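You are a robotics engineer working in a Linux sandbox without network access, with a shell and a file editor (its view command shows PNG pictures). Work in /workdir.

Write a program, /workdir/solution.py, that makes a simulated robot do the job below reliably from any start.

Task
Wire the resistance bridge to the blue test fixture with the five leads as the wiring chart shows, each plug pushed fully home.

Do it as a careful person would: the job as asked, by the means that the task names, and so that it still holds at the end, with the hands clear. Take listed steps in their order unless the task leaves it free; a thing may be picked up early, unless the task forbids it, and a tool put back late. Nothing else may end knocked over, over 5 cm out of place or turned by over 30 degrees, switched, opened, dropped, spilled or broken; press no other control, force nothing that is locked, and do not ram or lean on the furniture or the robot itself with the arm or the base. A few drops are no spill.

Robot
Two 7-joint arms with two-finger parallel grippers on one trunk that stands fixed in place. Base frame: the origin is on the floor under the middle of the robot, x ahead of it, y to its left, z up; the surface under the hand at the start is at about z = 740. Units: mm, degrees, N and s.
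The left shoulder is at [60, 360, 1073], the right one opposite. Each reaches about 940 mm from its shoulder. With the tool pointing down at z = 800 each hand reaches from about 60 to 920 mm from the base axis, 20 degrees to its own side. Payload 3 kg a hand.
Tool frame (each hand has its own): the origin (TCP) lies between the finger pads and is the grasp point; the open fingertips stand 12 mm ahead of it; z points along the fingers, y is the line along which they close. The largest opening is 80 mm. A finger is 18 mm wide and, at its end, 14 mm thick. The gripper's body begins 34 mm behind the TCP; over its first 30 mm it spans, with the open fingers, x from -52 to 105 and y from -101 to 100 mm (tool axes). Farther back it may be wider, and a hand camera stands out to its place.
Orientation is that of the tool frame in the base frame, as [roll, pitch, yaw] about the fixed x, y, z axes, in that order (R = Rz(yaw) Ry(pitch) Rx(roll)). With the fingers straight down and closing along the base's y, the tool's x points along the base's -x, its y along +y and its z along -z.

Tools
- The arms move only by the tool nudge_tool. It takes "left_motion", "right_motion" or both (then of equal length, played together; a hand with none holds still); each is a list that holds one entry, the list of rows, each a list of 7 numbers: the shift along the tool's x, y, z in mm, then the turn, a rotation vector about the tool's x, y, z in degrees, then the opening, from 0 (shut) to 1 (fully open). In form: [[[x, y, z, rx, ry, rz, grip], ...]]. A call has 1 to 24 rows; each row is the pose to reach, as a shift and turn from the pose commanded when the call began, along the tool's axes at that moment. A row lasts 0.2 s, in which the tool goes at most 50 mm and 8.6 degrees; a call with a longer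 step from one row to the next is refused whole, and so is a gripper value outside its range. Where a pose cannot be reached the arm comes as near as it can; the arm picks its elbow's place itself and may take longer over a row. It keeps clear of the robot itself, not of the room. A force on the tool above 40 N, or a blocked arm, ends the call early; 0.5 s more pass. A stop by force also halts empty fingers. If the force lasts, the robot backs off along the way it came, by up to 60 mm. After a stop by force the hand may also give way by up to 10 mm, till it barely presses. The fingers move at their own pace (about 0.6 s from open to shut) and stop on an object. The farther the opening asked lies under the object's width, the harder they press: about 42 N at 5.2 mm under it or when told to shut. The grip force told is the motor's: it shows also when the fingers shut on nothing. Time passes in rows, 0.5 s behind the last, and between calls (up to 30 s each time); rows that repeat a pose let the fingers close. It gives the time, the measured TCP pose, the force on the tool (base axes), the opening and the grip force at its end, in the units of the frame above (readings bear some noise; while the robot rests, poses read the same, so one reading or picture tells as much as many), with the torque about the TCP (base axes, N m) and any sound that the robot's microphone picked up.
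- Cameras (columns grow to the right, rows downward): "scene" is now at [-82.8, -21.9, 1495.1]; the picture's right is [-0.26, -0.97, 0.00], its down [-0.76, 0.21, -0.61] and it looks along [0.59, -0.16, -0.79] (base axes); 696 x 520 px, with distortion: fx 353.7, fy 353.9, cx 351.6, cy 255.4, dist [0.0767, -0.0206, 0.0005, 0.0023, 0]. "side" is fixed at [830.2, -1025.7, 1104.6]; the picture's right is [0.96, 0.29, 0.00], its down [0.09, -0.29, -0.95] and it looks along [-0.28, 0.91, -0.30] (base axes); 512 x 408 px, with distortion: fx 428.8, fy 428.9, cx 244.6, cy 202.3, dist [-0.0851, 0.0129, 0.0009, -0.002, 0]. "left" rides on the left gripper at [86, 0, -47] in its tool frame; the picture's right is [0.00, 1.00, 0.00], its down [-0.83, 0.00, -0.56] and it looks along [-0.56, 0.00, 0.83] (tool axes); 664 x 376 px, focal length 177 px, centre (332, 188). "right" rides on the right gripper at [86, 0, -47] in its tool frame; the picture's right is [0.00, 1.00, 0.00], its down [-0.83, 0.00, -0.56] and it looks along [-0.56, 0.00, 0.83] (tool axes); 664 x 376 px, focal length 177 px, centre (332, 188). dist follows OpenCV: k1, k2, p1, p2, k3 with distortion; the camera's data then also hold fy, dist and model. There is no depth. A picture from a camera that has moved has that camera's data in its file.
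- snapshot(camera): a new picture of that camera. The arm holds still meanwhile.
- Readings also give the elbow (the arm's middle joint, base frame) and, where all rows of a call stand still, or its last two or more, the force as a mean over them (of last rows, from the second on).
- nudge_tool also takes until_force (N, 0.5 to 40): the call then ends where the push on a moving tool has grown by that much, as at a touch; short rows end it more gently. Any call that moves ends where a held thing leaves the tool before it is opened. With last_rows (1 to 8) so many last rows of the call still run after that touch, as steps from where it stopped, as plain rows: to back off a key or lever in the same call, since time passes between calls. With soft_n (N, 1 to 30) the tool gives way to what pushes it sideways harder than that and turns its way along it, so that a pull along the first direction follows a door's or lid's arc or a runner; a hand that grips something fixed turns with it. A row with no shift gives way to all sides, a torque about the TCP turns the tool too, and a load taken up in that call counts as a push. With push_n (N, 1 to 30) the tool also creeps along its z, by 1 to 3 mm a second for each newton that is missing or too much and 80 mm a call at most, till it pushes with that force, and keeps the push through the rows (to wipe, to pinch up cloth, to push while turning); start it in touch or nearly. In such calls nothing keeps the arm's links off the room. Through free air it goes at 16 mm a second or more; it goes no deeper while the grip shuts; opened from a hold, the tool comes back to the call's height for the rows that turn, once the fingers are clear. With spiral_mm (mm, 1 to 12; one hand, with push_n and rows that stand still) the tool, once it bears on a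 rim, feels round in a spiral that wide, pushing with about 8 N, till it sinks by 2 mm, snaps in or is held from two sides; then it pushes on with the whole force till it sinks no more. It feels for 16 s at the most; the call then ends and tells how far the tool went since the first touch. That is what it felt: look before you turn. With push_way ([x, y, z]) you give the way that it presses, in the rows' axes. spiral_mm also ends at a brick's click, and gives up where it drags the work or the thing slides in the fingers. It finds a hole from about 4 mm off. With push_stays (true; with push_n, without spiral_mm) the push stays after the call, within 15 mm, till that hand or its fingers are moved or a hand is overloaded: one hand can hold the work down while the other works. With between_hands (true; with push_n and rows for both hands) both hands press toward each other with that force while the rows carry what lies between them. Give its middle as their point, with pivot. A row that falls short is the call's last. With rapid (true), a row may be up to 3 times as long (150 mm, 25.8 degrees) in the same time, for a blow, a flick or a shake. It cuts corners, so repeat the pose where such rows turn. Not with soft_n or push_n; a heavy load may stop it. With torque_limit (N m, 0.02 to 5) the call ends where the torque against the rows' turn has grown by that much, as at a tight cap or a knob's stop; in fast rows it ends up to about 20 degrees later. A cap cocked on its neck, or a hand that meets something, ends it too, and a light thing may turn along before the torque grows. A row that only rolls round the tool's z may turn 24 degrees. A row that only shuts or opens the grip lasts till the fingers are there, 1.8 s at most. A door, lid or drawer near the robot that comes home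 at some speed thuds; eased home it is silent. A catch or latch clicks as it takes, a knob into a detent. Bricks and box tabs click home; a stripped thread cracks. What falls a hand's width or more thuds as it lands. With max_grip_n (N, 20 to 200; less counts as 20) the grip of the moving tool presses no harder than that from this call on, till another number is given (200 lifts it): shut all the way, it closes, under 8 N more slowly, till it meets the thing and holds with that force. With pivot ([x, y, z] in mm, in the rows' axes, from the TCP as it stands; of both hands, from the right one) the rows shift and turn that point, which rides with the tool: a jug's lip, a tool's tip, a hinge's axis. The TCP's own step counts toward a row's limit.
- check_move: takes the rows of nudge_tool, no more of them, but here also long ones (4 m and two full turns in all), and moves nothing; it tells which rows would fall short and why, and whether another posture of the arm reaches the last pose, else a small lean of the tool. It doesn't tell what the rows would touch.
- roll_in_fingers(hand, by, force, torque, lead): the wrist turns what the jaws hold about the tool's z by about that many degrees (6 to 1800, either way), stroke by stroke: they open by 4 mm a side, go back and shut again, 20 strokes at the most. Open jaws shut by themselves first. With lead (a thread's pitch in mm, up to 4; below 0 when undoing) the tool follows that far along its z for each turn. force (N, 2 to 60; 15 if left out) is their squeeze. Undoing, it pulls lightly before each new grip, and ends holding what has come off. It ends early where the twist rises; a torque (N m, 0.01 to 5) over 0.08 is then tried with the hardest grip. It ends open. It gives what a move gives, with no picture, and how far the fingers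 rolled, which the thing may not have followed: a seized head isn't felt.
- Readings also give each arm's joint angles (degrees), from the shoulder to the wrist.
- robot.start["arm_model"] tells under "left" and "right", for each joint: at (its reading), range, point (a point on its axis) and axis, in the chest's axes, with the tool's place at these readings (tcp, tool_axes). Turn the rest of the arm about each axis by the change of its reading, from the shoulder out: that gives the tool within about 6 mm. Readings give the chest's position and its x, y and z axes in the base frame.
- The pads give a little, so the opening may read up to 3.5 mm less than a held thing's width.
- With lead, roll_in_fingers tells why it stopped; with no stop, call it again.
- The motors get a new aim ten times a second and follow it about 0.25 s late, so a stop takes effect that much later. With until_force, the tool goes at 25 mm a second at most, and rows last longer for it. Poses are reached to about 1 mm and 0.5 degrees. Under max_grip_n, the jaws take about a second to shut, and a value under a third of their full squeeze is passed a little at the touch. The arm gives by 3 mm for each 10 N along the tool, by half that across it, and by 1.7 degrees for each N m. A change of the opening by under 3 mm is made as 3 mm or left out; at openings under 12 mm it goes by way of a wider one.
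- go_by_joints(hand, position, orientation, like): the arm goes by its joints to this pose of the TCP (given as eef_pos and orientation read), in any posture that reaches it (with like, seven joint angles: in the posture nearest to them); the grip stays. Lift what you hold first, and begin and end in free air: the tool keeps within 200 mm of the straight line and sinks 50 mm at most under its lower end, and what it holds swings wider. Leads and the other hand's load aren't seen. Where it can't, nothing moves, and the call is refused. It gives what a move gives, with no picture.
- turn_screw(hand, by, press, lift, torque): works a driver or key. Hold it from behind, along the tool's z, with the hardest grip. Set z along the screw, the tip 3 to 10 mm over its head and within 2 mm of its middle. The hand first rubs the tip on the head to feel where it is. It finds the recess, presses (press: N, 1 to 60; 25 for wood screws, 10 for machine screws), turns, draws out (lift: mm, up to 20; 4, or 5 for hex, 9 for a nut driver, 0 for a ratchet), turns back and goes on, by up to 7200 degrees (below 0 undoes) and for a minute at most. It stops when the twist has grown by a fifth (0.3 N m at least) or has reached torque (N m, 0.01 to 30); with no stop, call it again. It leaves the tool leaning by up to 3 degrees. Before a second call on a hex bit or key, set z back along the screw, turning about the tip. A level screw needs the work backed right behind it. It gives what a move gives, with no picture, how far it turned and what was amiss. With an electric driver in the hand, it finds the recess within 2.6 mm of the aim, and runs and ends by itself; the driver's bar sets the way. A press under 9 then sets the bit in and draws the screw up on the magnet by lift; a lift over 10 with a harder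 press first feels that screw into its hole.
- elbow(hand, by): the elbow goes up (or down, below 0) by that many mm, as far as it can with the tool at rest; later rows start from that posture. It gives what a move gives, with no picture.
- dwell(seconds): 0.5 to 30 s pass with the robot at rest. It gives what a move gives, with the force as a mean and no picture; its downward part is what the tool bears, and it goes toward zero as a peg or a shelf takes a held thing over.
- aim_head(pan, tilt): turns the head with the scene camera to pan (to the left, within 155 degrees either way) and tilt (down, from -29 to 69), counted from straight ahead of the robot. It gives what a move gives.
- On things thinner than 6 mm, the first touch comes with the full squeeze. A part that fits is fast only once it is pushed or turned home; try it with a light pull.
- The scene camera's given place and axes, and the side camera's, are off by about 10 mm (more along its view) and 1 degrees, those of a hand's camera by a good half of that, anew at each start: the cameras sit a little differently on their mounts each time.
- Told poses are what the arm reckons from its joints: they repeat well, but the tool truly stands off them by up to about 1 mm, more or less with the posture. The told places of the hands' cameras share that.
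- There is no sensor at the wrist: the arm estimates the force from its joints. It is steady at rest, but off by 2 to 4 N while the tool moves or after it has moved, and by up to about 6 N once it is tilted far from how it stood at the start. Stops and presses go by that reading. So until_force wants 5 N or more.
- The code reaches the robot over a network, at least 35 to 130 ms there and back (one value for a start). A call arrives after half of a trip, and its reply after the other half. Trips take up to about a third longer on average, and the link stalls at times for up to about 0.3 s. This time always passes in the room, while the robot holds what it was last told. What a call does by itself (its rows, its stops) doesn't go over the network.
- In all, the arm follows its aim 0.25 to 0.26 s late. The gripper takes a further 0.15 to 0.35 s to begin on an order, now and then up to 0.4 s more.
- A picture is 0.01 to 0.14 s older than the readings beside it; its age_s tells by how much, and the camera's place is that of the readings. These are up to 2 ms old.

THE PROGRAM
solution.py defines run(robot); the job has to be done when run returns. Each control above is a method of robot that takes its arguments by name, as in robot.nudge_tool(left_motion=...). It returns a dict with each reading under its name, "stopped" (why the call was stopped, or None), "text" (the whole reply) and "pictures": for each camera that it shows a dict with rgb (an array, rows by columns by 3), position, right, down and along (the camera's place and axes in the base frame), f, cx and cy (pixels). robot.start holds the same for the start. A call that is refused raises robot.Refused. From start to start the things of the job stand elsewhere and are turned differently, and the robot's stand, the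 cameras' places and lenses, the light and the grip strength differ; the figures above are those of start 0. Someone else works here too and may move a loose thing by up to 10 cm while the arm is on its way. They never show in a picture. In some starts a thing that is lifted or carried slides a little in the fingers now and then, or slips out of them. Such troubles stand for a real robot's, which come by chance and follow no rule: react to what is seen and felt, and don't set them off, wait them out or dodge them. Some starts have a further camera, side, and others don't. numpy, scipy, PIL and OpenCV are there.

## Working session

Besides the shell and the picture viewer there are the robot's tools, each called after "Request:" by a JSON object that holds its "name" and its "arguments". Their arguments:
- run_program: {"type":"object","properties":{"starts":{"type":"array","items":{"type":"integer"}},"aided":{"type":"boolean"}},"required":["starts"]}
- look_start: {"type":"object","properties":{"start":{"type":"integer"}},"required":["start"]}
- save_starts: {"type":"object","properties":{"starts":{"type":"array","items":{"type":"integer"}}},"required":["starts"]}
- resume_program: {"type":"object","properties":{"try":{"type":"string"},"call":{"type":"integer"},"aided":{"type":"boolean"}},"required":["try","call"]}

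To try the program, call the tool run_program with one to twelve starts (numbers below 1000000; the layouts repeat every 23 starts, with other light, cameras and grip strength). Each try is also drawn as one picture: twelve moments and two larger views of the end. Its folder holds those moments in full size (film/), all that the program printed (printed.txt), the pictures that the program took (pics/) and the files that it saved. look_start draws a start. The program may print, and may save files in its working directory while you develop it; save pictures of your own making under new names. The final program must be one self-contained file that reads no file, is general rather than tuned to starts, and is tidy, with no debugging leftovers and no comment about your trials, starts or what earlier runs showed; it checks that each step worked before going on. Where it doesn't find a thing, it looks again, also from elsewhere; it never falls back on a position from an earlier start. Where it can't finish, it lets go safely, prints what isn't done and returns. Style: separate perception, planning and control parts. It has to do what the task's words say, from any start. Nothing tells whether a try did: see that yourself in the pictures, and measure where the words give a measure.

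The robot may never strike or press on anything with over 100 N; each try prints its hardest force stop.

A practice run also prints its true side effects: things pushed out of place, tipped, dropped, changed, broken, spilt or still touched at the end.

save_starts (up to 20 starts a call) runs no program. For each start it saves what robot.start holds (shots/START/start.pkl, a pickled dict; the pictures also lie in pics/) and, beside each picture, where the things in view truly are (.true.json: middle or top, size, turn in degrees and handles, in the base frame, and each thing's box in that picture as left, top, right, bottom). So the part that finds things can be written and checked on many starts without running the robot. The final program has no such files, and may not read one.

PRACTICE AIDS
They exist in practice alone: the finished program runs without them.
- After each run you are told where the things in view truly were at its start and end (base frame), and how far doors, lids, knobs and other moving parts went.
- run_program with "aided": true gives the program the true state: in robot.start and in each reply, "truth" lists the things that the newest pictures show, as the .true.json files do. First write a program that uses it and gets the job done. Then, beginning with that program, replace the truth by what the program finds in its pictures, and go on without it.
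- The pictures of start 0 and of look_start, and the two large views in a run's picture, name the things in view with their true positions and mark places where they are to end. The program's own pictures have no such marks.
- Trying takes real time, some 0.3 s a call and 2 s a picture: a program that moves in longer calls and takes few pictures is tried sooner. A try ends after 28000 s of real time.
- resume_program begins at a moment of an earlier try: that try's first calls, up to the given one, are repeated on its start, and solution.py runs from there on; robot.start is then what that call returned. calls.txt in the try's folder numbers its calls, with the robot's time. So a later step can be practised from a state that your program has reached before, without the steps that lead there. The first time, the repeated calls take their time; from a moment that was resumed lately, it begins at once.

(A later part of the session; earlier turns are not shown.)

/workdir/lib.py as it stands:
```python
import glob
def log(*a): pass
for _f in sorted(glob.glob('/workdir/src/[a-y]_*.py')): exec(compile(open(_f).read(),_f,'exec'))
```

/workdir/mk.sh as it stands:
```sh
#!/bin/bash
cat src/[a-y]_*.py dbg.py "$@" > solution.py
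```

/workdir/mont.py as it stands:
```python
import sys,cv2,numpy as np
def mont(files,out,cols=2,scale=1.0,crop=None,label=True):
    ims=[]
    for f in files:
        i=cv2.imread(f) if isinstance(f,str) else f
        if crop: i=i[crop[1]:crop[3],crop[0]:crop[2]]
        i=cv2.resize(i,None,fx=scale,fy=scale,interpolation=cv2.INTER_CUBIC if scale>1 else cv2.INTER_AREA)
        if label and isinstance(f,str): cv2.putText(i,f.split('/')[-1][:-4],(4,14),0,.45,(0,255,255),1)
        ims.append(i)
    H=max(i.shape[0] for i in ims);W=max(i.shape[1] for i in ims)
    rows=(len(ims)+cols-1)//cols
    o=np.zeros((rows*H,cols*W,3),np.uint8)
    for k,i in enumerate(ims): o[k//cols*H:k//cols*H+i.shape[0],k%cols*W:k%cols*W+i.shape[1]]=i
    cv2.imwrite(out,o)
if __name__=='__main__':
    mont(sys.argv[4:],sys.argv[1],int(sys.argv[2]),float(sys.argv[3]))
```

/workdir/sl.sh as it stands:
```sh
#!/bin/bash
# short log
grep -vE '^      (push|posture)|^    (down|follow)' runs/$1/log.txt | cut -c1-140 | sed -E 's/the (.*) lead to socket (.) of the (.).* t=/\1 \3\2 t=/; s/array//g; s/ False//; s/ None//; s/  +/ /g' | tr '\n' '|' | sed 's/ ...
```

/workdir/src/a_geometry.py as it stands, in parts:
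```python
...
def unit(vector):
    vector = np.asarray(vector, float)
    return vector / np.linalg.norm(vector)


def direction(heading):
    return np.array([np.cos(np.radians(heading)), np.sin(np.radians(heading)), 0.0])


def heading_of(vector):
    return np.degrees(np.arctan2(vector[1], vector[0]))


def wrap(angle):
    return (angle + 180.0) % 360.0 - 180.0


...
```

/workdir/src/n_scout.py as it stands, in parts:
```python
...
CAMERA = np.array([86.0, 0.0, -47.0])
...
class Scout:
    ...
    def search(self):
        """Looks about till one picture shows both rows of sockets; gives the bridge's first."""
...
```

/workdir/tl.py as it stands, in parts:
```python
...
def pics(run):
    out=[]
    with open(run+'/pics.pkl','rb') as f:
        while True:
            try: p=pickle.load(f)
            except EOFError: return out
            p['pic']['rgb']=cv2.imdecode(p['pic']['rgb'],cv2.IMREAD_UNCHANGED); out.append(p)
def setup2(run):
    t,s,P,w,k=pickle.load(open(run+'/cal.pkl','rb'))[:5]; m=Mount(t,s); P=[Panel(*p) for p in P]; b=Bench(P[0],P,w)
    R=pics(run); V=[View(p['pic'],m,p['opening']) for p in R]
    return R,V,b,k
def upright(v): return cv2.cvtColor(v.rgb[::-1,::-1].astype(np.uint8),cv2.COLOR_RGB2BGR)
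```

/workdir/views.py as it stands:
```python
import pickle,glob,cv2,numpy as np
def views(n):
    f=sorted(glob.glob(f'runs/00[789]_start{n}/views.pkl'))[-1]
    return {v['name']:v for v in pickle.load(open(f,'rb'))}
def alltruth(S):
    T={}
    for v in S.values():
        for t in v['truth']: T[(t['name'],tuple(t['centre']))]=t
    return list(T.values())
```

```bash
cd /workdir && ./sl.sh 015_start53 | cut -c1-360; ./sl.sh 015_start50 | cut -c1-330
```

```text
mount [0.9 0.1 0.2] [ 2.2 -2.9 3.1] [(([557.4, 27.9, 781.1]), 45.1), (([ 718.3, -151.1, 781.1]), 44.6)]
#p12 c31 black b5 t=40| insert 0.0 beh 10 hd 137 lean 26 op 25 [-151. -163.7]| took 11.5 [ 0.2 0.5 -0.2]| enter 0.0 8.0 [2.6 1.9 1.7] 11.5
#p14 c56 blue b4 t=81| insert 0.0 beh 10 hd 133 lean 26 op 25 [ -68.2 -231. ]| took 11.5 [ 0. 0.2 -0.4]| enter 0.0 6.1 [-1. 0.3 0.2] 11.5
#p16 c85 green b3 t=122| plug (([-127.7, -51.7]), 136, '0.88')| shift 3.2 beh -5 hd 136 lean -24 op 22 [-132.7 -51.8] (([-113.5, -163.3]), 162)| took 11.8 [ 0.2 -0.4 -0.1]
#p21 c107 green b3 t=165| insert 0.1 beh 10 hd 162 lean 26 op 25 [ -99.9 -156.8]| took 12.0 [ 0.4 0.7 -0.4]| enter 0.0 5.1 [-1.8 1.1 -2.2] 12.0| spiral 11.6 [-0.7 0.7 1. ] it sank and bears again, or i
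#p23 c128 yellow b2 t=200| insert 0.0 beh 10 hd 137 lean 26 op 25 [-124.5 -119.9]| took 11.5 [-0.1 0.3 -0.1]| enter 0.0 11.5 [-1.6 0.5 -1.4] 11.5
#p25 c149 red b1 t=235| insert 0.6 beh 7 hd 122 lean 26 op 25 [ -42.8 -186.8]| took 11.5 [-0.1 0.9 -0.4]| enter 0.0 7.8 [-1.2 2. -0.9] 11.8
#p27 c175 yellow f1 t=274| plug (([310.3, -99.3]), -37, '0.91')| rake 4.2 beh 2 hd 45 lean 26 op 14 [308.3 -83.8] (([ 308.3, -135. ]), 45)| raked [ 0.1 -0.3 0.5] [1. 0. 2.4]
#p33 c195 yellow f1 t=304| plug (([ 314.8, -148. ]), -59, '0.90')| shift 3.8 beh 38 hd -59 lean 0 op 16 [ 277.5 -138.5] (([ 277.1, -135.8]), -34)| took 2.5 [-0. 0.1 -0.1]
#p38 c218 yellow f1 t=345| insert 0.0 beh 10 hd -26 lean 26 op 25 [ 308.6 -132.2]| took 12.0 [ 0.3 0.4 -0.3]| enter 0.0 2.1 [ 0.1 1.2 -2.6] 12.0| spiral 12.6 [-0.4 0.4 0.8] it sank and bears again, or i
#p40 c246 red f2 t=393| insert 0.0 beh 10 hd -35 lean 26 op 25 [ 320. -167.9]| took 11.8 [-0.1 -0. -0.2]| enter 0.0 13.3 [-4.7 1. 0.7] 11.8
#p42 c267 blue f3 t=430| insert 0.0 beh 10 hd -24 lean 26 op 25 [ 348. -256.]| took 11.5 [-0. 0.1 -0.2]| enter 0.0 2.1 [-1. -1.5 -1. ] 11.5| spiral 13.6 [-0.8 0.8 0.6] it sank and bears again, or i
#p44 c293 black f4 t=474| insert 0.0 beh 10 hd -18 lean 26 op 25 [ 275.7 -193.5]| took 12.0 [ 0.1 -0.2 -0.2]| enter 0.0 1.1 [-3.2 -0.4 0.3] 12.0| spiral 13.2 [-0.8 0.8 0.5] it sank and bears again, or i
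#p46 c314 green f5 t=512| plug (([326.4, -43.3]), 0, '0.91')| rake 5.7 beh 38 hd -134 lean -46 op 14 [298.6 -45.1] (([ 298.6, -135. ]), -134)| MISHAP the way down is blocked
#p51 c331 green f5 t=541| plug (([326.7, -43.5]), 0, '0.91')| shift 6.3 beh 78 hd 15 lean 20 op 17 [270.1 -97.8] (([ 292.9, -161.4]), -38)| took 2.5 [-0.5 0.6 -0.2]
#p56 c354 green f5 t=586| insert 0.0 beh 10 hd -32 lean 26 op 25 [ 360.7 -151.4]| took 12.0 [ 0.1 0.2 -0.1]| enter 0.0 2.4 [-1.2 -1.2 -1.1] 12.0| spiral 13.3 [-1. 1. 0.4] it sank and bears again, or i|inspect 1 ['yellow', 'red', 'blue', 'black', 'green']|inspect 0 ['red', 'yellow', 'green', 'blue', 'black']|END wall 1166|
mount [ 0.2 -0. -0.5] [-3.7 -3.8 2.8] [(([555.7, 99.5, 780. ]), 45.1), (([727.7, -80.2, 780. ]), 36.4)]
#p12 c30 black b5 t=38| insert 0.0 beh 10 hd 138 lean 26 op 25 [-142.4 -152.1]| took 11.6 [-0.4 0.7 0.3]| enter 0.0 7.6 [-1.4 -1. -1.1] 11.5
#p14 c61 blue b4 t=84| insert 0.3 beh 10 hd 136 lean 26 op 20 [-105.8 -229.7]| took 11.6 [0.6 0.2 0.2]| enter 0.0 12.1 [-1. 0.7 -1.1] 11.6
#p16 c82 green b3 t=118| plug (([-89.2, -55.9]), 134, '0.87')| shift 5.0 beh -20 hd 149 lean -35 op 17 [-109.2 -55.6] (([ -95.8, -143.9]), 155)| took 2.2 [ 0. -0.2 0.8]
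#p21 c105 green b3 t=159| insert 0.0 beh 10 hd 158 lean 26 op 25 [ -61.3 -133.4]| took 11.9 [0.5 0.3 0.3]| enter 0.0 1.4 [-0.7 -0.2 -0.4] 11.9| spiral 11.0 [-0.4 0.4 0.4] it sank and bears again, or i
#p23 c133 yellow b2 t=203| plug (([-110.5, -90. ]), 134, '0.88')| shift 3.0 beh -5 hd 134 lean -46 op 22 [-115.5 -89.9] (([-113.9, -129.7]), 143)| took 11.3 [0.1 0.3 0.4]
#p28 c157 yellow b2 t=243| insert 0.0 beh 10 hd 152 lean 26 op 25 [-102.8 -127.2]| took 11.6 [-0.3 0.4 0.3]| enter 0.0 11.9 [-2.1 1. -1.6] 11.6
#p30 c183 red b1 t=280| insert 0.0 beh 10 hd 135 lean 26 op 25 [ -96.7 -196.3]| took 11.6 [0.2 0.3 0.1]| enter 0.0 8.6 [-1. 1.9 -0.9] 11.6
#p32 c213 yellow f1 t=321| plug (([ 324.8, -108.6]), -36, '0.91')| insert 3.6 beh 10 hd -16 lean 26 op 32 [ 314.9 -110. ]| took 11.6 [0.2 0.9 3.9]| enter 0.0 4.3 [-0.8 -0.9 -0.9] 11.6| spiral 10.6 [-0.6 0.8 0.7] it sank and bears again, or i
#p39 c250 red f2 t=376| insert 0.3 beh 10 hd -35 lean 26 op 20 [ 317.9 -192.4]| took 11.8 [-0.1 0.3 0.4]| enter 0.0 5.8 [-1.5 -1. 0.1] 11.8| spiral 12.4 [-0.6 0.8 0.3] it sank and bears again, or i
#p41 c276 blue f3 t=419| insert 0.0 beh 10 hd -14 lean 26 op 25 [ 310.7 -233.2]| took 11.8 [-0.2 0.7 0.3]| enter 0.0 12.1 [-0.3 -1.8 0. ] 11.8
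#p43 c297 black f4 t=456| plug (([ 288.6, -129. ]), -31, '0.90')| insert 3.4 beh 10 hd -21 lean 26 op 28 [ 278.8 -131.4]| took 12.0 [ 0.7 -0.6 0.5]| enter 0.0 12.6 [-6.2 -0.6 0. ] 12.7
#p49 c325 green f5 t=501| plug (([387.8, -35.3]), -60, '0.91')| shift 3.9 beh -5 hd -75 lean -24 op 27 [392.6 -36.6] (([ 391.8, -154.4]), -60)| took 11.9 [0.2 0.5 0.3]| shift stopped stopped in row 4 (right hand): the held thing left the tool; the commanded pose is now the measured one [1.7 1.8 3.6]| MISHAP the lead is caught, o
#p54 c347 green f5 t=537| SHORT s far as the arm can: row 6 (row 6: the arm is stretched; short by 2.0 mm and 7.0 degrees) [-158.9 -83.9 113.8 24.8 79.8 | SHORT s far as the arm can: row 1 (row 1: the arm is stretched; short by 1.0 mm and 5.0 degrees) [-158.3 -83.6 113.9 25.5 78.9 | SHORT s far as the arm can: row 1 (row 1: the 
#p59 c375 green f5 t=586| insert 0.0 beh 10 hd -68 lean 26 op 25 [ 382.7 -158.3]| took 11.9 [ 0.4 -0.6 0.2]| enter 0.0 2.3 [-1.5 0.9 0.8] 11.9| spiral 11.8 [-0.5 0.6 0.3] it sank and bears again, or i|inspect 1 ['yellow', 'red', 'blue', 'black', 'green']|inspect 0 ['red', 'yellow', 'green', 'blue', 'black']|END wall 1163|
```

```bash
cd /workdir && cat > pushes.py <<'EOF'
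import sys,re,numpy as np
np.set_printoptions(precision=1,suppress=True,linewidth=200)
for r in sys.argv[1:]:
    cur=[];name=''
    def flush():
        if cur:
            A=np.array(cur); k=np.argmax(A[:,3])
            print(name,'n',len(A),'first',A[0,:3],'peak at %.1f F'%A[k,0],A[k,3:6],'last',A[-1,:3],A[-1,3:6],A[-1,6:9],'snap' if A[-1,-1] else 'NO'); cur.clear()
    for l in open(f'runs/{r}/log.txt'):
        if l.startswith('      push'): cur.append([float(x) for x in re.findall(r'-?\d+\.\d*',l)]+['SNAP' in l])
        else:
            flush()
            m=re.search(r'the (\w+) lead to socket (\d) of the (.)',l)
            if m: name='%-6s %s%s'%(m[1],m[3],m[2])
    flush(); print()
EOF
python pushes.py 015_start47 015_start50 015_start53
python - <<'EOF'
from tl import *
R,V,b,k=setup2('runs/015_start47')
for i in list(range(39,43))+list(range(60,68)): print(i,R[i]['by'],end='; ')
mont([upright(V[i]) for i in (39,40,42,61,62,63,64,65)],'v/a.png',2,1.0)
EOF
```

```text
black  b5 n 7 first [12.8  1.1  0.8] peak at 14.4 F [18.7  4.9  1.2] last [18.4  0.7  0.9] [15.8  3.4  1. ] [11.6  0.7 -0.8] snap
blue   b4 n 10 first [ 8.1  1.  -0.1] peak at 15.1 F [20.7  6.4  2.7] last [17.9  1.1 -0. ] [16.8  5.5  3.1] [11.6  0.4 -0.3] snap
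green  b3 n 8 first [12.5  0.9 -1.6] peak at 14.6 F [24.5  3.   2.8] last [19.1  1.  -1.2] [19.8  1.9  4.4] [11.9  0.5 -1.4] snap
yellow b2 n 9 first [7.3 1.  0.1] peak at 14.6 F [11.5  6.3  4.3] last [17.8  1.2  0.1] [8.8 6.5 2.9] [11.6  0.4 -0.2] snap
red    b1 n 6 first [12.2  1.   0.2] peak at 14.0 F [14.6  4.8  4.7] last [18.   1.2  0.3] [12.4  5.6  4.5] [11.6  0.3 -0.2] snap
yellow f1 n 6 first [12.1  1.5 -0. ] peak at 18.1 F [13.   3.7  1.7] last [18.1  1.3 -0.2] [13.   3.7  1.7] [11.9  0.2 -0.5] snap
red    f2 n 17 first [10.1  1.3 -1.9] peak at 25.5 F [35.2  9.   7.5] last [25.5  1.2 -3.1] [35.2  9.   7.5] [11.9  0.9 -1.5] NO
red    f2 n 7 first [13.8  1.8 -0.2] peak at 15.4 F [21.4  4.9  2.6] last [19.5  1.3 -0.2] [16.8  2.7  2.5] [11.9  0.2 -0.8] snap
black  f4 n 4 first [15.6  1.9  0.3] peak at 15.6 F [11.1  3.8  1.6] last [19.1  1.6  0.1] [10.5  3.8  0.7] [11.9  0.2 -0.6] snap
green  f5 n 17 first [11.1 -0.2  8.6] peak at 18.3 F [26.2  3.8  5.3] last [29.2 -5.6  9.6] [18.6 -3.9  3.6] [11.9  1.3 -3.5] NO

black  b5 n 12 first [7.5 0.4 1. ] peak at 18.6 F [22.9  6.3  6.5] last [18.6  0.5  1. ] [22.9  6.3  6.5] [11.3  0.2 -0.5] snap
blue   b4 n 5 first [12.   0.8 -0.1] peak at 16.7 F [ 9.8  4.3 -0.2] last [16.7  0.6  0.1] [ 9.8  4.3 -0.2] [11.6  0.1  0. ] snap
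green  b3 n 7 first [11.   0.6  0.4] peak at 13.3 F [22.6  0.4  1. ] last [17.   0.8 -0.5] [15.5  0.2 -0.2] [11.9 -0.2 -0.5] snap
yellow b2 n 6 first [12.   0.5 -0.1] peak at 14.2 F [14.1  3.4  0.7] last [18.4  0.5 -0.2] [12.9  4.   0.7] [11.6  0.3 -0.2] snap
red    b1 n 10 first [8.6 0.6 0.1] peak at 18.5 F [15.5  3.5  3.4] last [18.5  0.5  0.2] [15.5  3.5  3.4] [11.6  0.1 -0.1] snap
yellow f1 n 7 first [10.6  1.   0.8] peak at 12.3 F [20.9  1.4  1.3] last [16.4  0.6 -0.1] [18.2 -0.  -0. ] [11.6 -0.1 -1.9] snap
red    f2 n 6 first [12.4  0.9  0.3] peak at 13.9 F [21.4  4.2  2.2] last [17.1  0.9  0.3] [17.6  2.9  2.4] [11.8  0.2 -0.7] snap
blue   f3 n 5 first [12.1  0.9  0.4] peak at 15.2 F [10.1  2.2  1.9] last [16.5  1.   0.4] [9.9 2.6 2.4] [11.8  0.2 -0.5] snap
black  f4 n 4 first [13.6  0.9 -0.7] peak at 14.3 F [8.3 3.6 0.1] last [17.9  0.9 -0.8] [ 6.1  2.9 -0. ] [12.7  0.  -0.6] snap
green  f5 n 9 first [11.8  0.8  0.3] peak at 15.5 F [24.4  6.   4.9] last [19.3 -0.2 -0.4] [20.5  3.7  1.8] [11.9  0.1 -0.5] snap

black  b5 n 9 first [ 8.   0.6 -0. ] peak at 12.8 F [13.9  2.2  3.3] last [16.1  0.8  0.1] [12.6  5.5  1.7] [11.5  0.3 -0.2] snap
blue   b4 n 10 first [ 6.3  0.8 -0.1] peak at 14.1 F [18.2  6.6  1.5] last [17.4  0.9  0.2] [12.7  3.1  2.6] [11.5  0.1 -0.4] snap
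green  b3 n 6 first [11.6  1.   1. ] peak at 12.9 F [23.1  3.6 -1. ] last [15.9  0.8  1. ] [18.   4.4 -0.5] [12.  -0.2 -1.2] snap
yellow b2 n 7 first [11.6  0.9  0.5] peak at 14.2 F [17.9  3.5  0.1] last [18.1  0.9  0.9] [12.5  1.1  1. ] [11.5  0.1 -0.5] snap
red    b1 n 10 first [ 7.8  1.2 -0.2] peak at 15.1 F [19.2  4.9  1.1] last [17.3  1.   0.1] [15.8  4.5  2.5] [11.8 -0.1 -0.1] snap
yellow f1 n 8 first [12.6  0.5  0.8] peak at 14.3 F [22.3  6.   3. ] last [19.4  0.8  0.5] [16.5  3.9  0.8] [12.   0.6 -2.1] snap
red    f2 n 4 first [14.3  1.  -0.1] peak at 15.3 F [8.2 6.5 1.2] last [18.5  1.1  0.2] [7.5 6.4 1.3] [11.8  0.4 -0.4] snap
blue   f3 n 7 first [13.7  1.   0.7] peak at 17.4 F [17.7  2.   2.3] last [18.9  1.4  0.6] [17.7  2.6  1.6] [11.5  0.4 -1.3] snap
black  f4 n 6 first [13.1  1.   0.5] peak at 15.1 F [17.5  7.   3.2] last [16.8  0.9  0.5] [16.1  5.8  2.3] [12.   0.7 -1. ] snap
green  f5 n 6 first [13.3  1.3  0.4] peak at 14.7 F [19.4  8.1  2.3] last [17.2  0.9  0.5] [16.4  5.3  1.7] [12.  -0.3 -1.1] snap

39 ['look', 'look_down']; 40 ['look', 'look_down']; 41 ['look', 'look_down']; 42 ['insert', 'work_on']; 60 ['look', 'look_down']; 61 ['look', 'look_down']; 62 ['insert', 'work_on']; 63 ['look', 'look_down']; 64 ['look', 'look_down']; 65 ['insert', 'work_on']; 66 ['look', 'look_down']; 67 ['look', 'look_down']; 
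```

View /workdir/v/a.png

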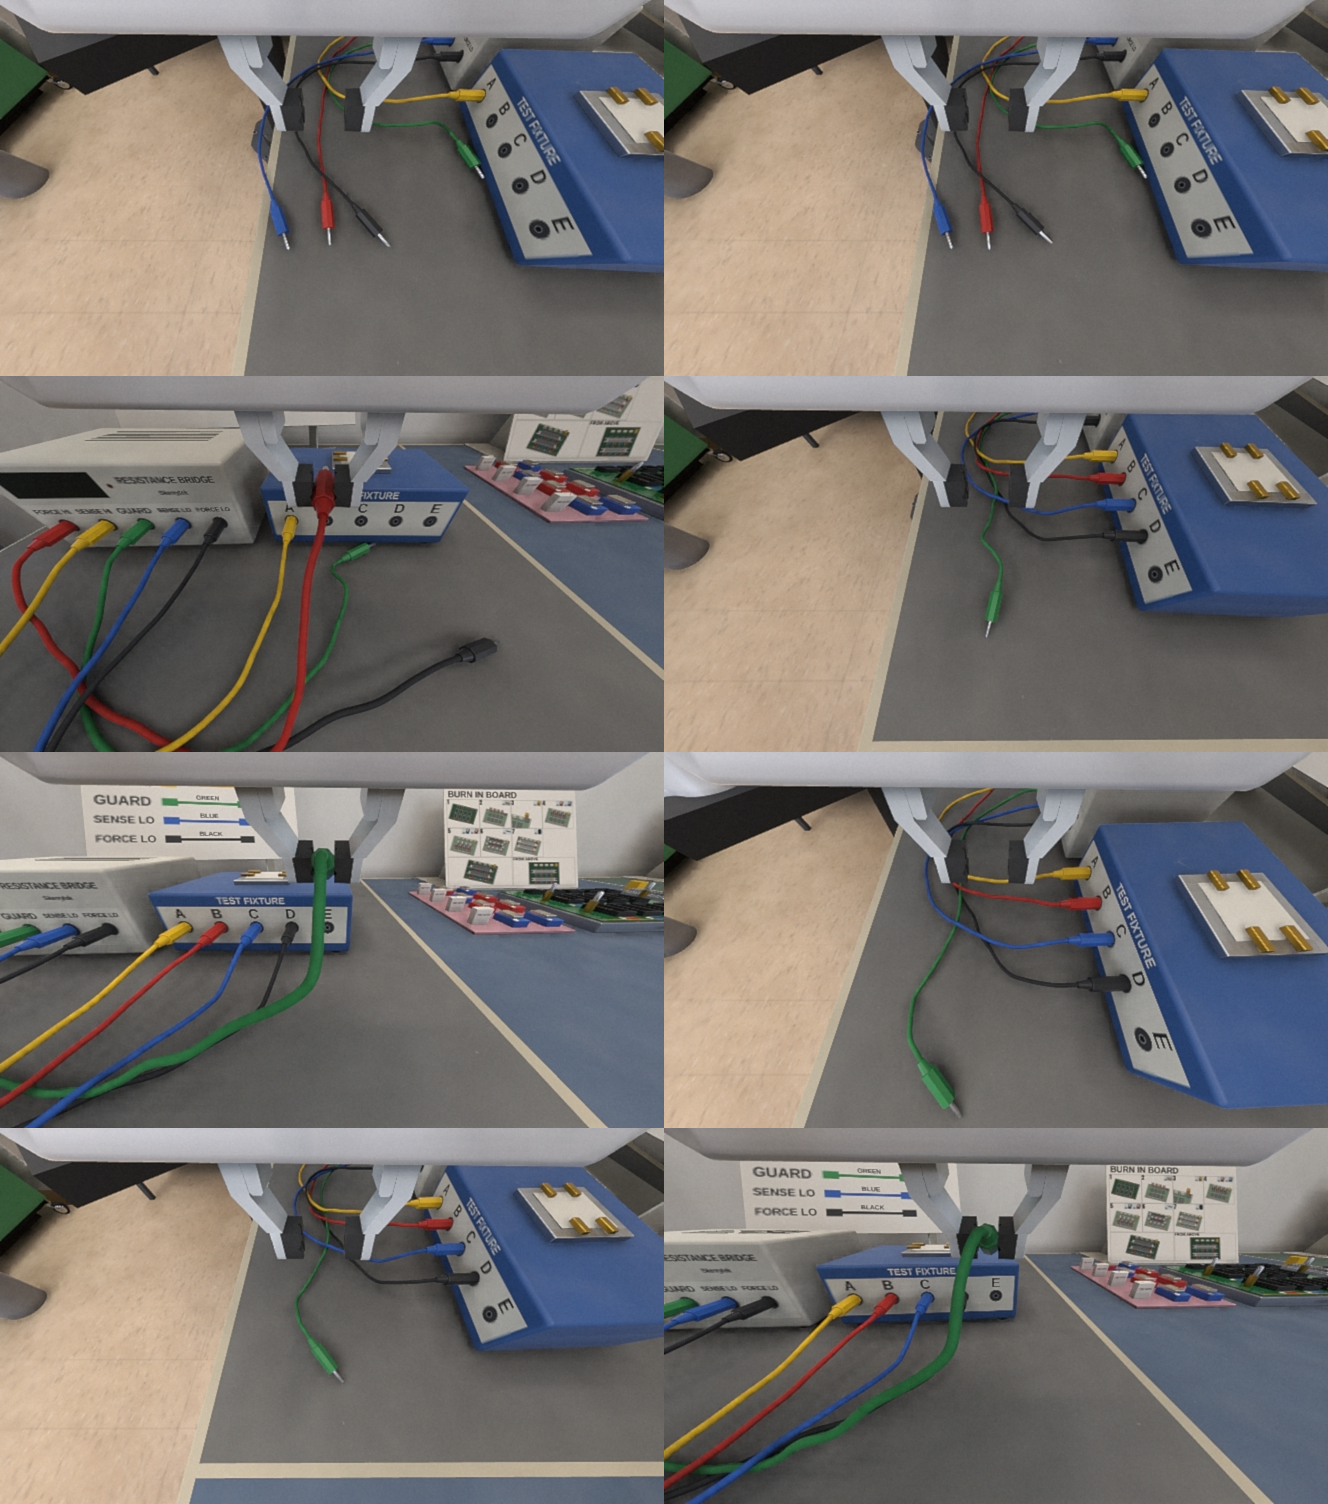

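```bash
cd /workdir && cat > t22.py <<'EOF'
from tl import *
def hand_of(p):
    pic=p['pic']; r,d,a=[np.array(pic[k]) for k in('right','down','along')]
    y=r; x=-0.83*d-0.56*a; z=-0.56*d+0.83*a; x=unit(x); z=unit(z); R=np.column_stack([x,y,z])
    return np.array(pic['position'])-R@CAMERA,R
if __name__=='__main__':
  for run in sys.argv[1:]:
    R=pics('runs/'+run); shown=0
    for i,p in enumerate(R):
        if p['by'][0]!='insert': continue
        tcp,A=hand_of(p); hd=heading_of(A[:,1])-90; lean=np.degrees(np.arctan2(-A[2,0],-A[2,2]))
        P=[t for t in p['truth'] if 'banana' in t['name']]
        if not P: print(i,'none'); continue
        t=min(P,key=lambda t:np.linalg.norm(t['centre']-tcp)); c=t['centre']-tcp
        if not shown: print(t); shown=1
        print(i,t['name'][:6],'lean %.0f'%lean,np.array([c@direction(hd),c@direction(hd+90),c[2]]),'yaw %.0f'%wrap(2*(t.get('yaw',0)+90-hd)/1)  ,'tilt',t.get('tilt'),end=' | ' if i%2 else '\n')
    print()
EOF
python t22.py 015_start47 015_start50 015_start53
```

```text
{'name': 'black banana plug', 'centre': [633.0, -84.0, 854.0], 'size': [13.0, 13.0, 57.0], 'yaw': -45.0, 'tilt': 90, 'foot_top_z': [847.0, 861.0]}
18 black  lean 26 [ 9.7  0.7 -9.7] yaw 0 tilt 90
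20 blue b lean 26 [ 9.2  0.9 -9.5] yaw 0 tilt 90
27 green  lean 26 [ 9.8  1.  -9. ] yaw 0 tilt 92 | 29 yellow lean 26 [  8.6   1.3 -10.1] yaw 0 tilt 90 | 31 red ba lean 26 [ 9.3  1.3 -9.6] yaw 0 tilt 90 | 38 yellow lean 26 [ 9.5  1.2 -9.8] yaw 0 tilt 90
42 red ba lean 9 [ 8.3  1.3 -8.5] yaw 0 tilt 94
44 red ba lean 26 [  9.2   1.2 -10.4] yaw -1 tilt 90
46 blue b lean 26 [ 9.6  1.4 -9.6] yaw -0 tilt 90
54 black  lean 26 [  9.5   1.  -10.1] yaw -2 tilt 90
62 green  lean 26 [ 8.6  0.7 -6.4] yaw 12 tilt 73
65 green  lean 26 [10.   0.9 -6.8] yaw -26 tilt 74 | 68 green  lean 17 [ 9.7  1.2 -6.4] yaw -30 tilt 74
71 green  lean 9 [ 9.3  0.6 -5.5] yaw -30 tilt 74 | 74 green  lean 26 [ 9.7  1.6 -7.9] yaw -30 tilt 78
77 green  lean 17 [ 8.9  0.7 -5.9] yaw -36 tilt 74 | 80 green  lean 17 [ 9.3  1.6 -6. ] yaw -42 tilt 76
83 green  lean 9 [ 8.7  1.  -5.2] yaw -38 tilt 74 | 86 green  lean 26 [ 8.7  1.3 -6.6] yaw -50 tilt 76
89 green  lean 17 [ 8.8  1.5 -5.9] yaw -56 tilt 76 | 
{'name': 'black banana plug', 'centre': [562.0, -12.0, 853.0], 'size': [13.0, 13.0, 57.0], 'yaw': -44.0, 'tilt': 90, 'foot_top_z': [846.0, 860.0]}
13 black  lean 26 [  7.5   0.5 -10. ] yaw 1 tilt 90 | 15 blue b lean 26 [ 9.1  1.1 -9.8] yaw -0 tilt 90 | 22 green  lean 26 [ 8.8  0.3 -9. ] yaw 4 tilt 87
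29 yellow lean 26 [ 8.4  1.2 -9.4] yaw 0 tilt 90 | 31 red ba lean 26 [ 8.6  0.8 -9.4] yaw -0 tilt 90 | 38 yellow lean 26 [ 10.2   0.7 -13.6] yaw -3 tilt 90
40 red ba lean 26 [  8.4   0.5 -10.1] yaw -1 tilt 90
42 blue b lean 26 [ 9.8  0.9 -9.5] yaw -1 tilt 90
48 black  lean 26 [ 8.3  0.3 -9.6] yaw -0 tilt 90
60 green  lean 26 [ 8.6  0.6 -8.9] yaw -3 tilt 87

{'name': 'black banana plug', 'centre': [563.0, -83.0, 854.0], 'size': [13.0, 13.0, 57.0], 'yaw': -45.0, 'tilt': 90, 'foot_top_z': [847.0, 861.0]}
13 black  lean 26 [  8.2   2.  -10.3] yaw -0 tilt 90 | 15 blue b lean 26 [  7.9   2.4 -11. ] yaw 1 tilt 90 | 22 green  lean 26 [  8.6   1.6 -10.2] yaw 2 tilt 89
24 yellow lean 26 [  7.8   1.9 -11.4] yaw -0 tilt 92
26 red ba lean 26 [  3.7   1.7 -10.4] yaw 1 tilt 90
39 yellow lean 26 [  7.7   1.6 -10.2] yaw 1 tilt 90 | 41 red ba lean 27 [  8.1   2.  -10.1] yaw 0 tilt 90 | 43 blue b lean 26 [  7.9   1.7 -11.2] yaw -0 tilt 90 | 45 black  lean 26 [  8.8   2.3 -11.1] yaw -1 tilt 90 | 57 green  lean 26 [  7.8   2.2 -10.7] yaw 1 tilt 90 | 
```

```bash
cd /workdir && awk '/#p41 /,/#p43 /' runs/015_start47/log.txt | cut -c1-110 | sed 's/      push//' ; awk '/#p60 /,/#p63 /' runs/015_start47/log.txt | cut -c1-110| sed 's/      push//'; awk '/#p46 /,/#p51 /' runs/015_start53/log.txt; grep -n . runs/015_start53/printed.txt; grep -c posture runs/015_start*/log.txt; grep -E 'SHORT|LOST' runs/015_start*/log.txt | cut -c1-220
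```

```text
#p41 c243 the red lead to socket 2 of the fixture t=380
   insert 0.4 beh 10 hd -36 lean 9 op 25 [ 313.2 -197.9] None
    down [ 0.6 -0.1  0.1] [-0.9  0.9  0.1] True [-123.   -71.8  120.5  101.5   75.3   48.4    1.7]
    took 11.9 [ 0.7 -0.2  0.1]
    follow 1 0.58 [-0.2 -1. ] 0.7
    enter 0.0 2.4 [-1.2  1.1  0.6] 11.9 False
    spiral 10.1 [-0.9  1.  -1.9] it sank and bears again, or i False
 [10.1  1.3 -1.9] [6.3 0.5 1.4] 11.9 0.2 -1.1 
 [10.1  1.2 -1.9] [10.8  1.8  2.4] 11.9 0.2 -1.2 
 [11.1  1.1 -2.2] [11.4  2.2  2.3] 11.9 0.2 -1.3 
 [11.7  1.2 -2.3] [15.   2.6  3.3] 11.9 0.2 -1.4 
 [11.8  1.  -2.3] [20.8  4.4  4.9] 11.9 0.2 -1.5 
 [12.   0.9 -2.2] [25.6  5.9  5.8] 11.9 0.3 -1.6 
 [12.3  0.9 -2.3] [29.8  7.1  6.7] 11.9 0.3 -1.8 
 [13.   0.9 -2.4] [30.8  7.4  7.1] 11.9 0.3 -1.9 
 [14.2  1.1 -2.7] [30.2  7.3  6.5] 11.9 0.4 -1.9 
 [15.7  1.1 -3. ] [30.1  7.2  6.7] 11.9 0.4 -1.9 
 [17.1  1.2 -3.1] [31.3  7.6  6.2] 11.9 0.4 -1.9 
 [18.9  1.4 -3.3] [30.6  7.8  5.8] 11.9 0.4 -1.9 
 [22.4  1.5 -2.8] [21.9  6.2  5.2] 11.9 0.2 -1.8 
 [22.9  1.4 -2.8] [25.6  8.4  5.4] 11.9 0.2 -1.8 
 [23.8  1.6 -2.9] [28.9  8.   5.8] 11.9 0.2 -1.9 
 [24.7  1.3 -2.9] [32.1  8.3  6.2] 11.9 0.5 -1.7 
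 [25.5  1.2 -3.1] [35.2  9.   7.5] 11.9 0.9 -1.5 
   MISHAP the plug didn't go home
#p43 c282 the red lead to socket 2 of the fixture t=446
#p60 c384 the green lead to socket 5 of the fixture t=629
      posture [-116.8  -75.3  101.6   97.7   76.9   76.6    2.2] [ -2.9  16.5 -39.4]
      posture [-119.7  -54.5  124.1   98.6   46.5   48.8 -146.9] [ 14.  -38.   50.8]
   insert 0.0 beh 10 hd -58 lean 26 op 25 [ 352.8 -155.8] None
    down [ 0.6  0.  -0.1] [ 1.   1.6 -1.1] True [-121.6  -85.7  114.5   90.    67.6   43.4   39.1]
    took 11.9 [ 0.6  0.  -0.1]
    follow 1 0.56 [-0.1  1. ] 0.7
    enter 0.0 4.5 [-0.3 -2.5  0. ] 11.9 False
    spiral 11.0 [ 0.2 -0.2  8.6] it sank and bears again, or i False
 [11.1 -0.2  8.6] [5.1 1.9 0.1] 11.9 1.9 -3.2 
 [11.1 -0.3  8.7] [9.2 3.3 1.1] 11.9 2.0 -3.3 
 [11.2 -0.4  8.8] [13.3  4.8  1.8] 11.9 2.1 -3.4 
 [11.3 -0.4  8.9] [18.8  5.8  2.8] 11.9 2.1 -3.6 
 [11.4 -0.6  8.9] [22.4  7.3  3.3] 11.9 2.1 -3.8 
 [12.4 -1.2  9.2] [24.   6.7  4.5] 11.9 2.0 -3.8 
 [14.4 -2.3  9.3] [24.1  5.1  3.2] 11.9 1.9 -3.8 
 [15.1 -2.7  9.6] [25.   4.8  4.7] 11.9 1.9 -3.7 
 [16.7 -3.4  9.4] [24.8  4.   4.8] 11.9 1.9 -3.7 
 [16.7 -3.4  9.5] [26.   4.3  5.1] 11.9 1.9 -3.7 
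 [18.3 -4.1  9.5] [26.2  3.8  5.3] 11.9 1.7 -3.8 
 [20.2 -4.5  9.4] [24.5  2.2  5.6] 11.9 1.6 -3.8 
 [23.6 -5.1  9.5] [16.3 -2.8  3.1] 11.9 1.5 -3.5 
 [24.6 -5.4  9.5] [18.9 -2.7  3. ] 11.9 1.4 -3.5 
 [26.  -5.6  9.6] [20.6 -4.4  3.1] 11.9 1.4 -3.5 
 [27.5 -5.6  9.4] [19.3 -4.7  3.4] 11.9 1.3 -3.5 
 [29.2 -5.6  9.6] [18.6 -3.9  3.6] 11.9 1.3 -3.5 
   MISHAP the plug didn't go home
#p63 c433 the green lead to socket 5 of the fixture t=714
#p46 c314 the green lead to socket 5 of the fixture t=512
      posture [-108.1  -71.8  104.8  107.1  103.8   66.6  -85.5] [ -4.1  12.2 -26. ]
      posture [-105.8  -74.6  103.8   98.5   71.7   65.4 -154.2] [ -4.7  12.9 -33.8]
   plug (array([326.4, -43.3]), 0, '0.91')
   rake 5.7 beh 38 hd -134 lean -46 op 14 [298.6 -45.1] (array([ 298.6, -135. ]), -134)
   MISHAP the way down is blocked
#p51 c331 the green lead to socket 5 of the fixture t=541
1:the green lead to socket 5 of the fixture: the way down is blocked
runs/015_start47/log.txt:17
runs/015_start50/log.txt:16
runs/015_start53/log.txt:18
runs/015_start50/log.txt:      SHORT s far as the arm can: row 6 (row 6: the arm is stretched; short by 2.0 mm and 7.0 degrees) [-158.9  -83.9  113.8   24.8   79.8  102.3   41.2]
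runs/015_start50/log.txt:      SHORT s far as the arm can: row 1 (row 1: the arm is stretched; short by 1.0 mm and 5.0 degrees) [-158.3  -83.6  113.9   25.5   78.9  102.8   38.3]
runs/015_start50/log.txt:      SHORT s far as the arm can: row 1 (row 1: the arm is stretched; short by 2.0 mm and 3.0 degrees) [-156.9  -83.1  113.6   27.8   77.9  103.3   34.2]
runs/015_start50/log.txt:      SHORT  row 2 (row 2: joint 1 at its end (1 is at the shoulder); short by 2.0 mm and 8.0 degrees) [-160.3  -82.   124.5   23.2   65.9  102.7   29. ]
```

```bash
cd /workdir && sed -n 322,332p runs/015_start53/calls.txt; cat > e9.py <<'EOF'
def run(robot):
    log(robot.start['text'][:2500])
    for c in ('scene','right','side'):
        try: cv2.imwrite(c+'.png',robot.snapshot(camera=c)['pictures'][c]['rgb'][...,::-1])
        except Exception as e: log(e)
EOF
./mk.sh e9.py; ls runs/015_start53/film
```

```text
322 521.1 s snapshot
323 522.9 s nudge_tool
324 522.9 s snapshot
325 524.8 s nudge_tool
326 525.1 s snapshot
327 530.5 s nudge_tool
328 533.9 s nudge_tool
329 537.4 s nudge_tool
330 539.0 s nudge_tool
331 540.6 s nudge_tool
332 545.2 s nudge_tool
00_0s.png
01_24s.png
02_59s.png
03_81s.png
04_108s.png
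05_159s.png
06_200s.png
07_279s.png
08_345s.png
09_426s.png
10_593s.png
11_637s.png
```

Request:
{"name": "resume_program", "arguments": {"try": "015_start53", "call": 329}}

```text
start 53: the program ran to its end; ended at 538 s after 3 calls; force stops 1, the hardest at 57 N; side effects: black test lead fixture plug is still touched; picture: runs/016_start53/film.png
truly, at the start (base frame, mm): blue test lead middle [516.0, -267.0, 742.0]; blue banana plug middle [339.0, -81.0, 746.0], turned 44.0 degrees; blue banana plug middle [692.0, -454.0, 746.0], turned 44.0 degrees; red test lead middle [586.0, -228.0, 743.0]; red banana plug middle [389.0, -65.0, 746.0], turned 51.0 degrees; red banana plug middle [786.0, -387.0, 746.0], turned 49.0 degrees; black test lead middle [511.0, -151.0, 742.0]; black banana plug middle [327.0, 24.0, 746.0], turned 46.0 degrees; black banana plug middle [643.0, -361.0, 746.0], turned 14.0 degrees; yellow test lead middle [567.0, -136.0, 742.0]; yellow banana plug middle [377.0, 37.0, 746.0], turned 48.0 degrees; yellow banana plug middle [757.0, -308.0, 746.0], turned 48.0 degrees; green test lead middle [614.0, -98.0, 742.0]; green banana plug middle [430.0, 80.0, 746.0], turned 46.0 degrees; green banana plug middle [797.0, -277.0, 746.0], turned 46.0 degrees; resistance bridge middle [608.0, 82.0, 792.0], turned -45.0 degrees
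truly, at the end (base frame, mm): blue test lead middle [546.0, -169.0, 758.0]; blue banana plug middle [576.0, -9.0, 780.0], turned -45.0 degrees; blue banana plug middle [708.0, -158.0, 780.0], turned 135.0 degrees; red test lead middle [492.0, -104.0, 759.0]; red banana plug middle [487.0, 79.0, 780.0], turned -45.0 degrees; red banana plug middle [678.0, -128.0, 780.0], turned 135.0 degrees; black test lead middle [566.0, -187.0, 757.0]; black banana plug middle [606.0, -39.0, 780.0], turned -45.0 degrees; black banana plug middle [737.0, -188.0, 778.0], turned 136.0 degrees; yellow test lead middle [525.0, -130.0, 756.0]; yellow banana plug middle [517.0, 50.0, 780.0], turned -45.0 degrees; yellow banana plug middle [649.0, -97.0, 780.0], turned 135.0 degrees; green test lead middle [549.0, -153.0, 752.0]; green banana plug middle [546.0, 20.0, 780.0], turned -45.0 degrees; green banana plug middle [755.0, -232.0, 747.0], turned 90.0 degrees; test fixture middle [770.0, -96.0, 785.0], turned -45.0 degrees
```

```bash
cd /workdir && grep -vE '^left|^chest' runs/016_start53/log.txt; ls runs/016_start53/; cd runs/016_start53; python ../../mont.py ../../v/a.png 2 1 scene.png right.png $(ls side.png 2>/dev/null)
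```

```text
time_s: 537.4
right_eef_pos: [738.1, -217.5, 799.0]
right_orientation: [-178.7, -47.4, 44.0]
right_ft_force: [-1.3, 0.1, 5.8]
right_moment: [0.32, 0.11, -0.19]
right_width: 14.0
right_gripper_force: 0.1
right_joint angles: [-117.7, -69.6, 118.1, 107.7, 130.9, 63.8, 71.1]
right_elbow: [269.0, -119.8, 1147.1]
right joints allow a turn about the tool's z of: [60.0, -290.0]
head pan, tilt: [-6.6, 52.3]
stops so far: 1, the hardest at 57 N
stopped in row 14 (right hand): the force on the tool passed its limit at 57 N (the readings are from after the stop); the commanded pose is now the measured one
calls.txt
film
film.png
log.txt
pics
printed.txt
right.png
scene.png
side.png
solution.py
```

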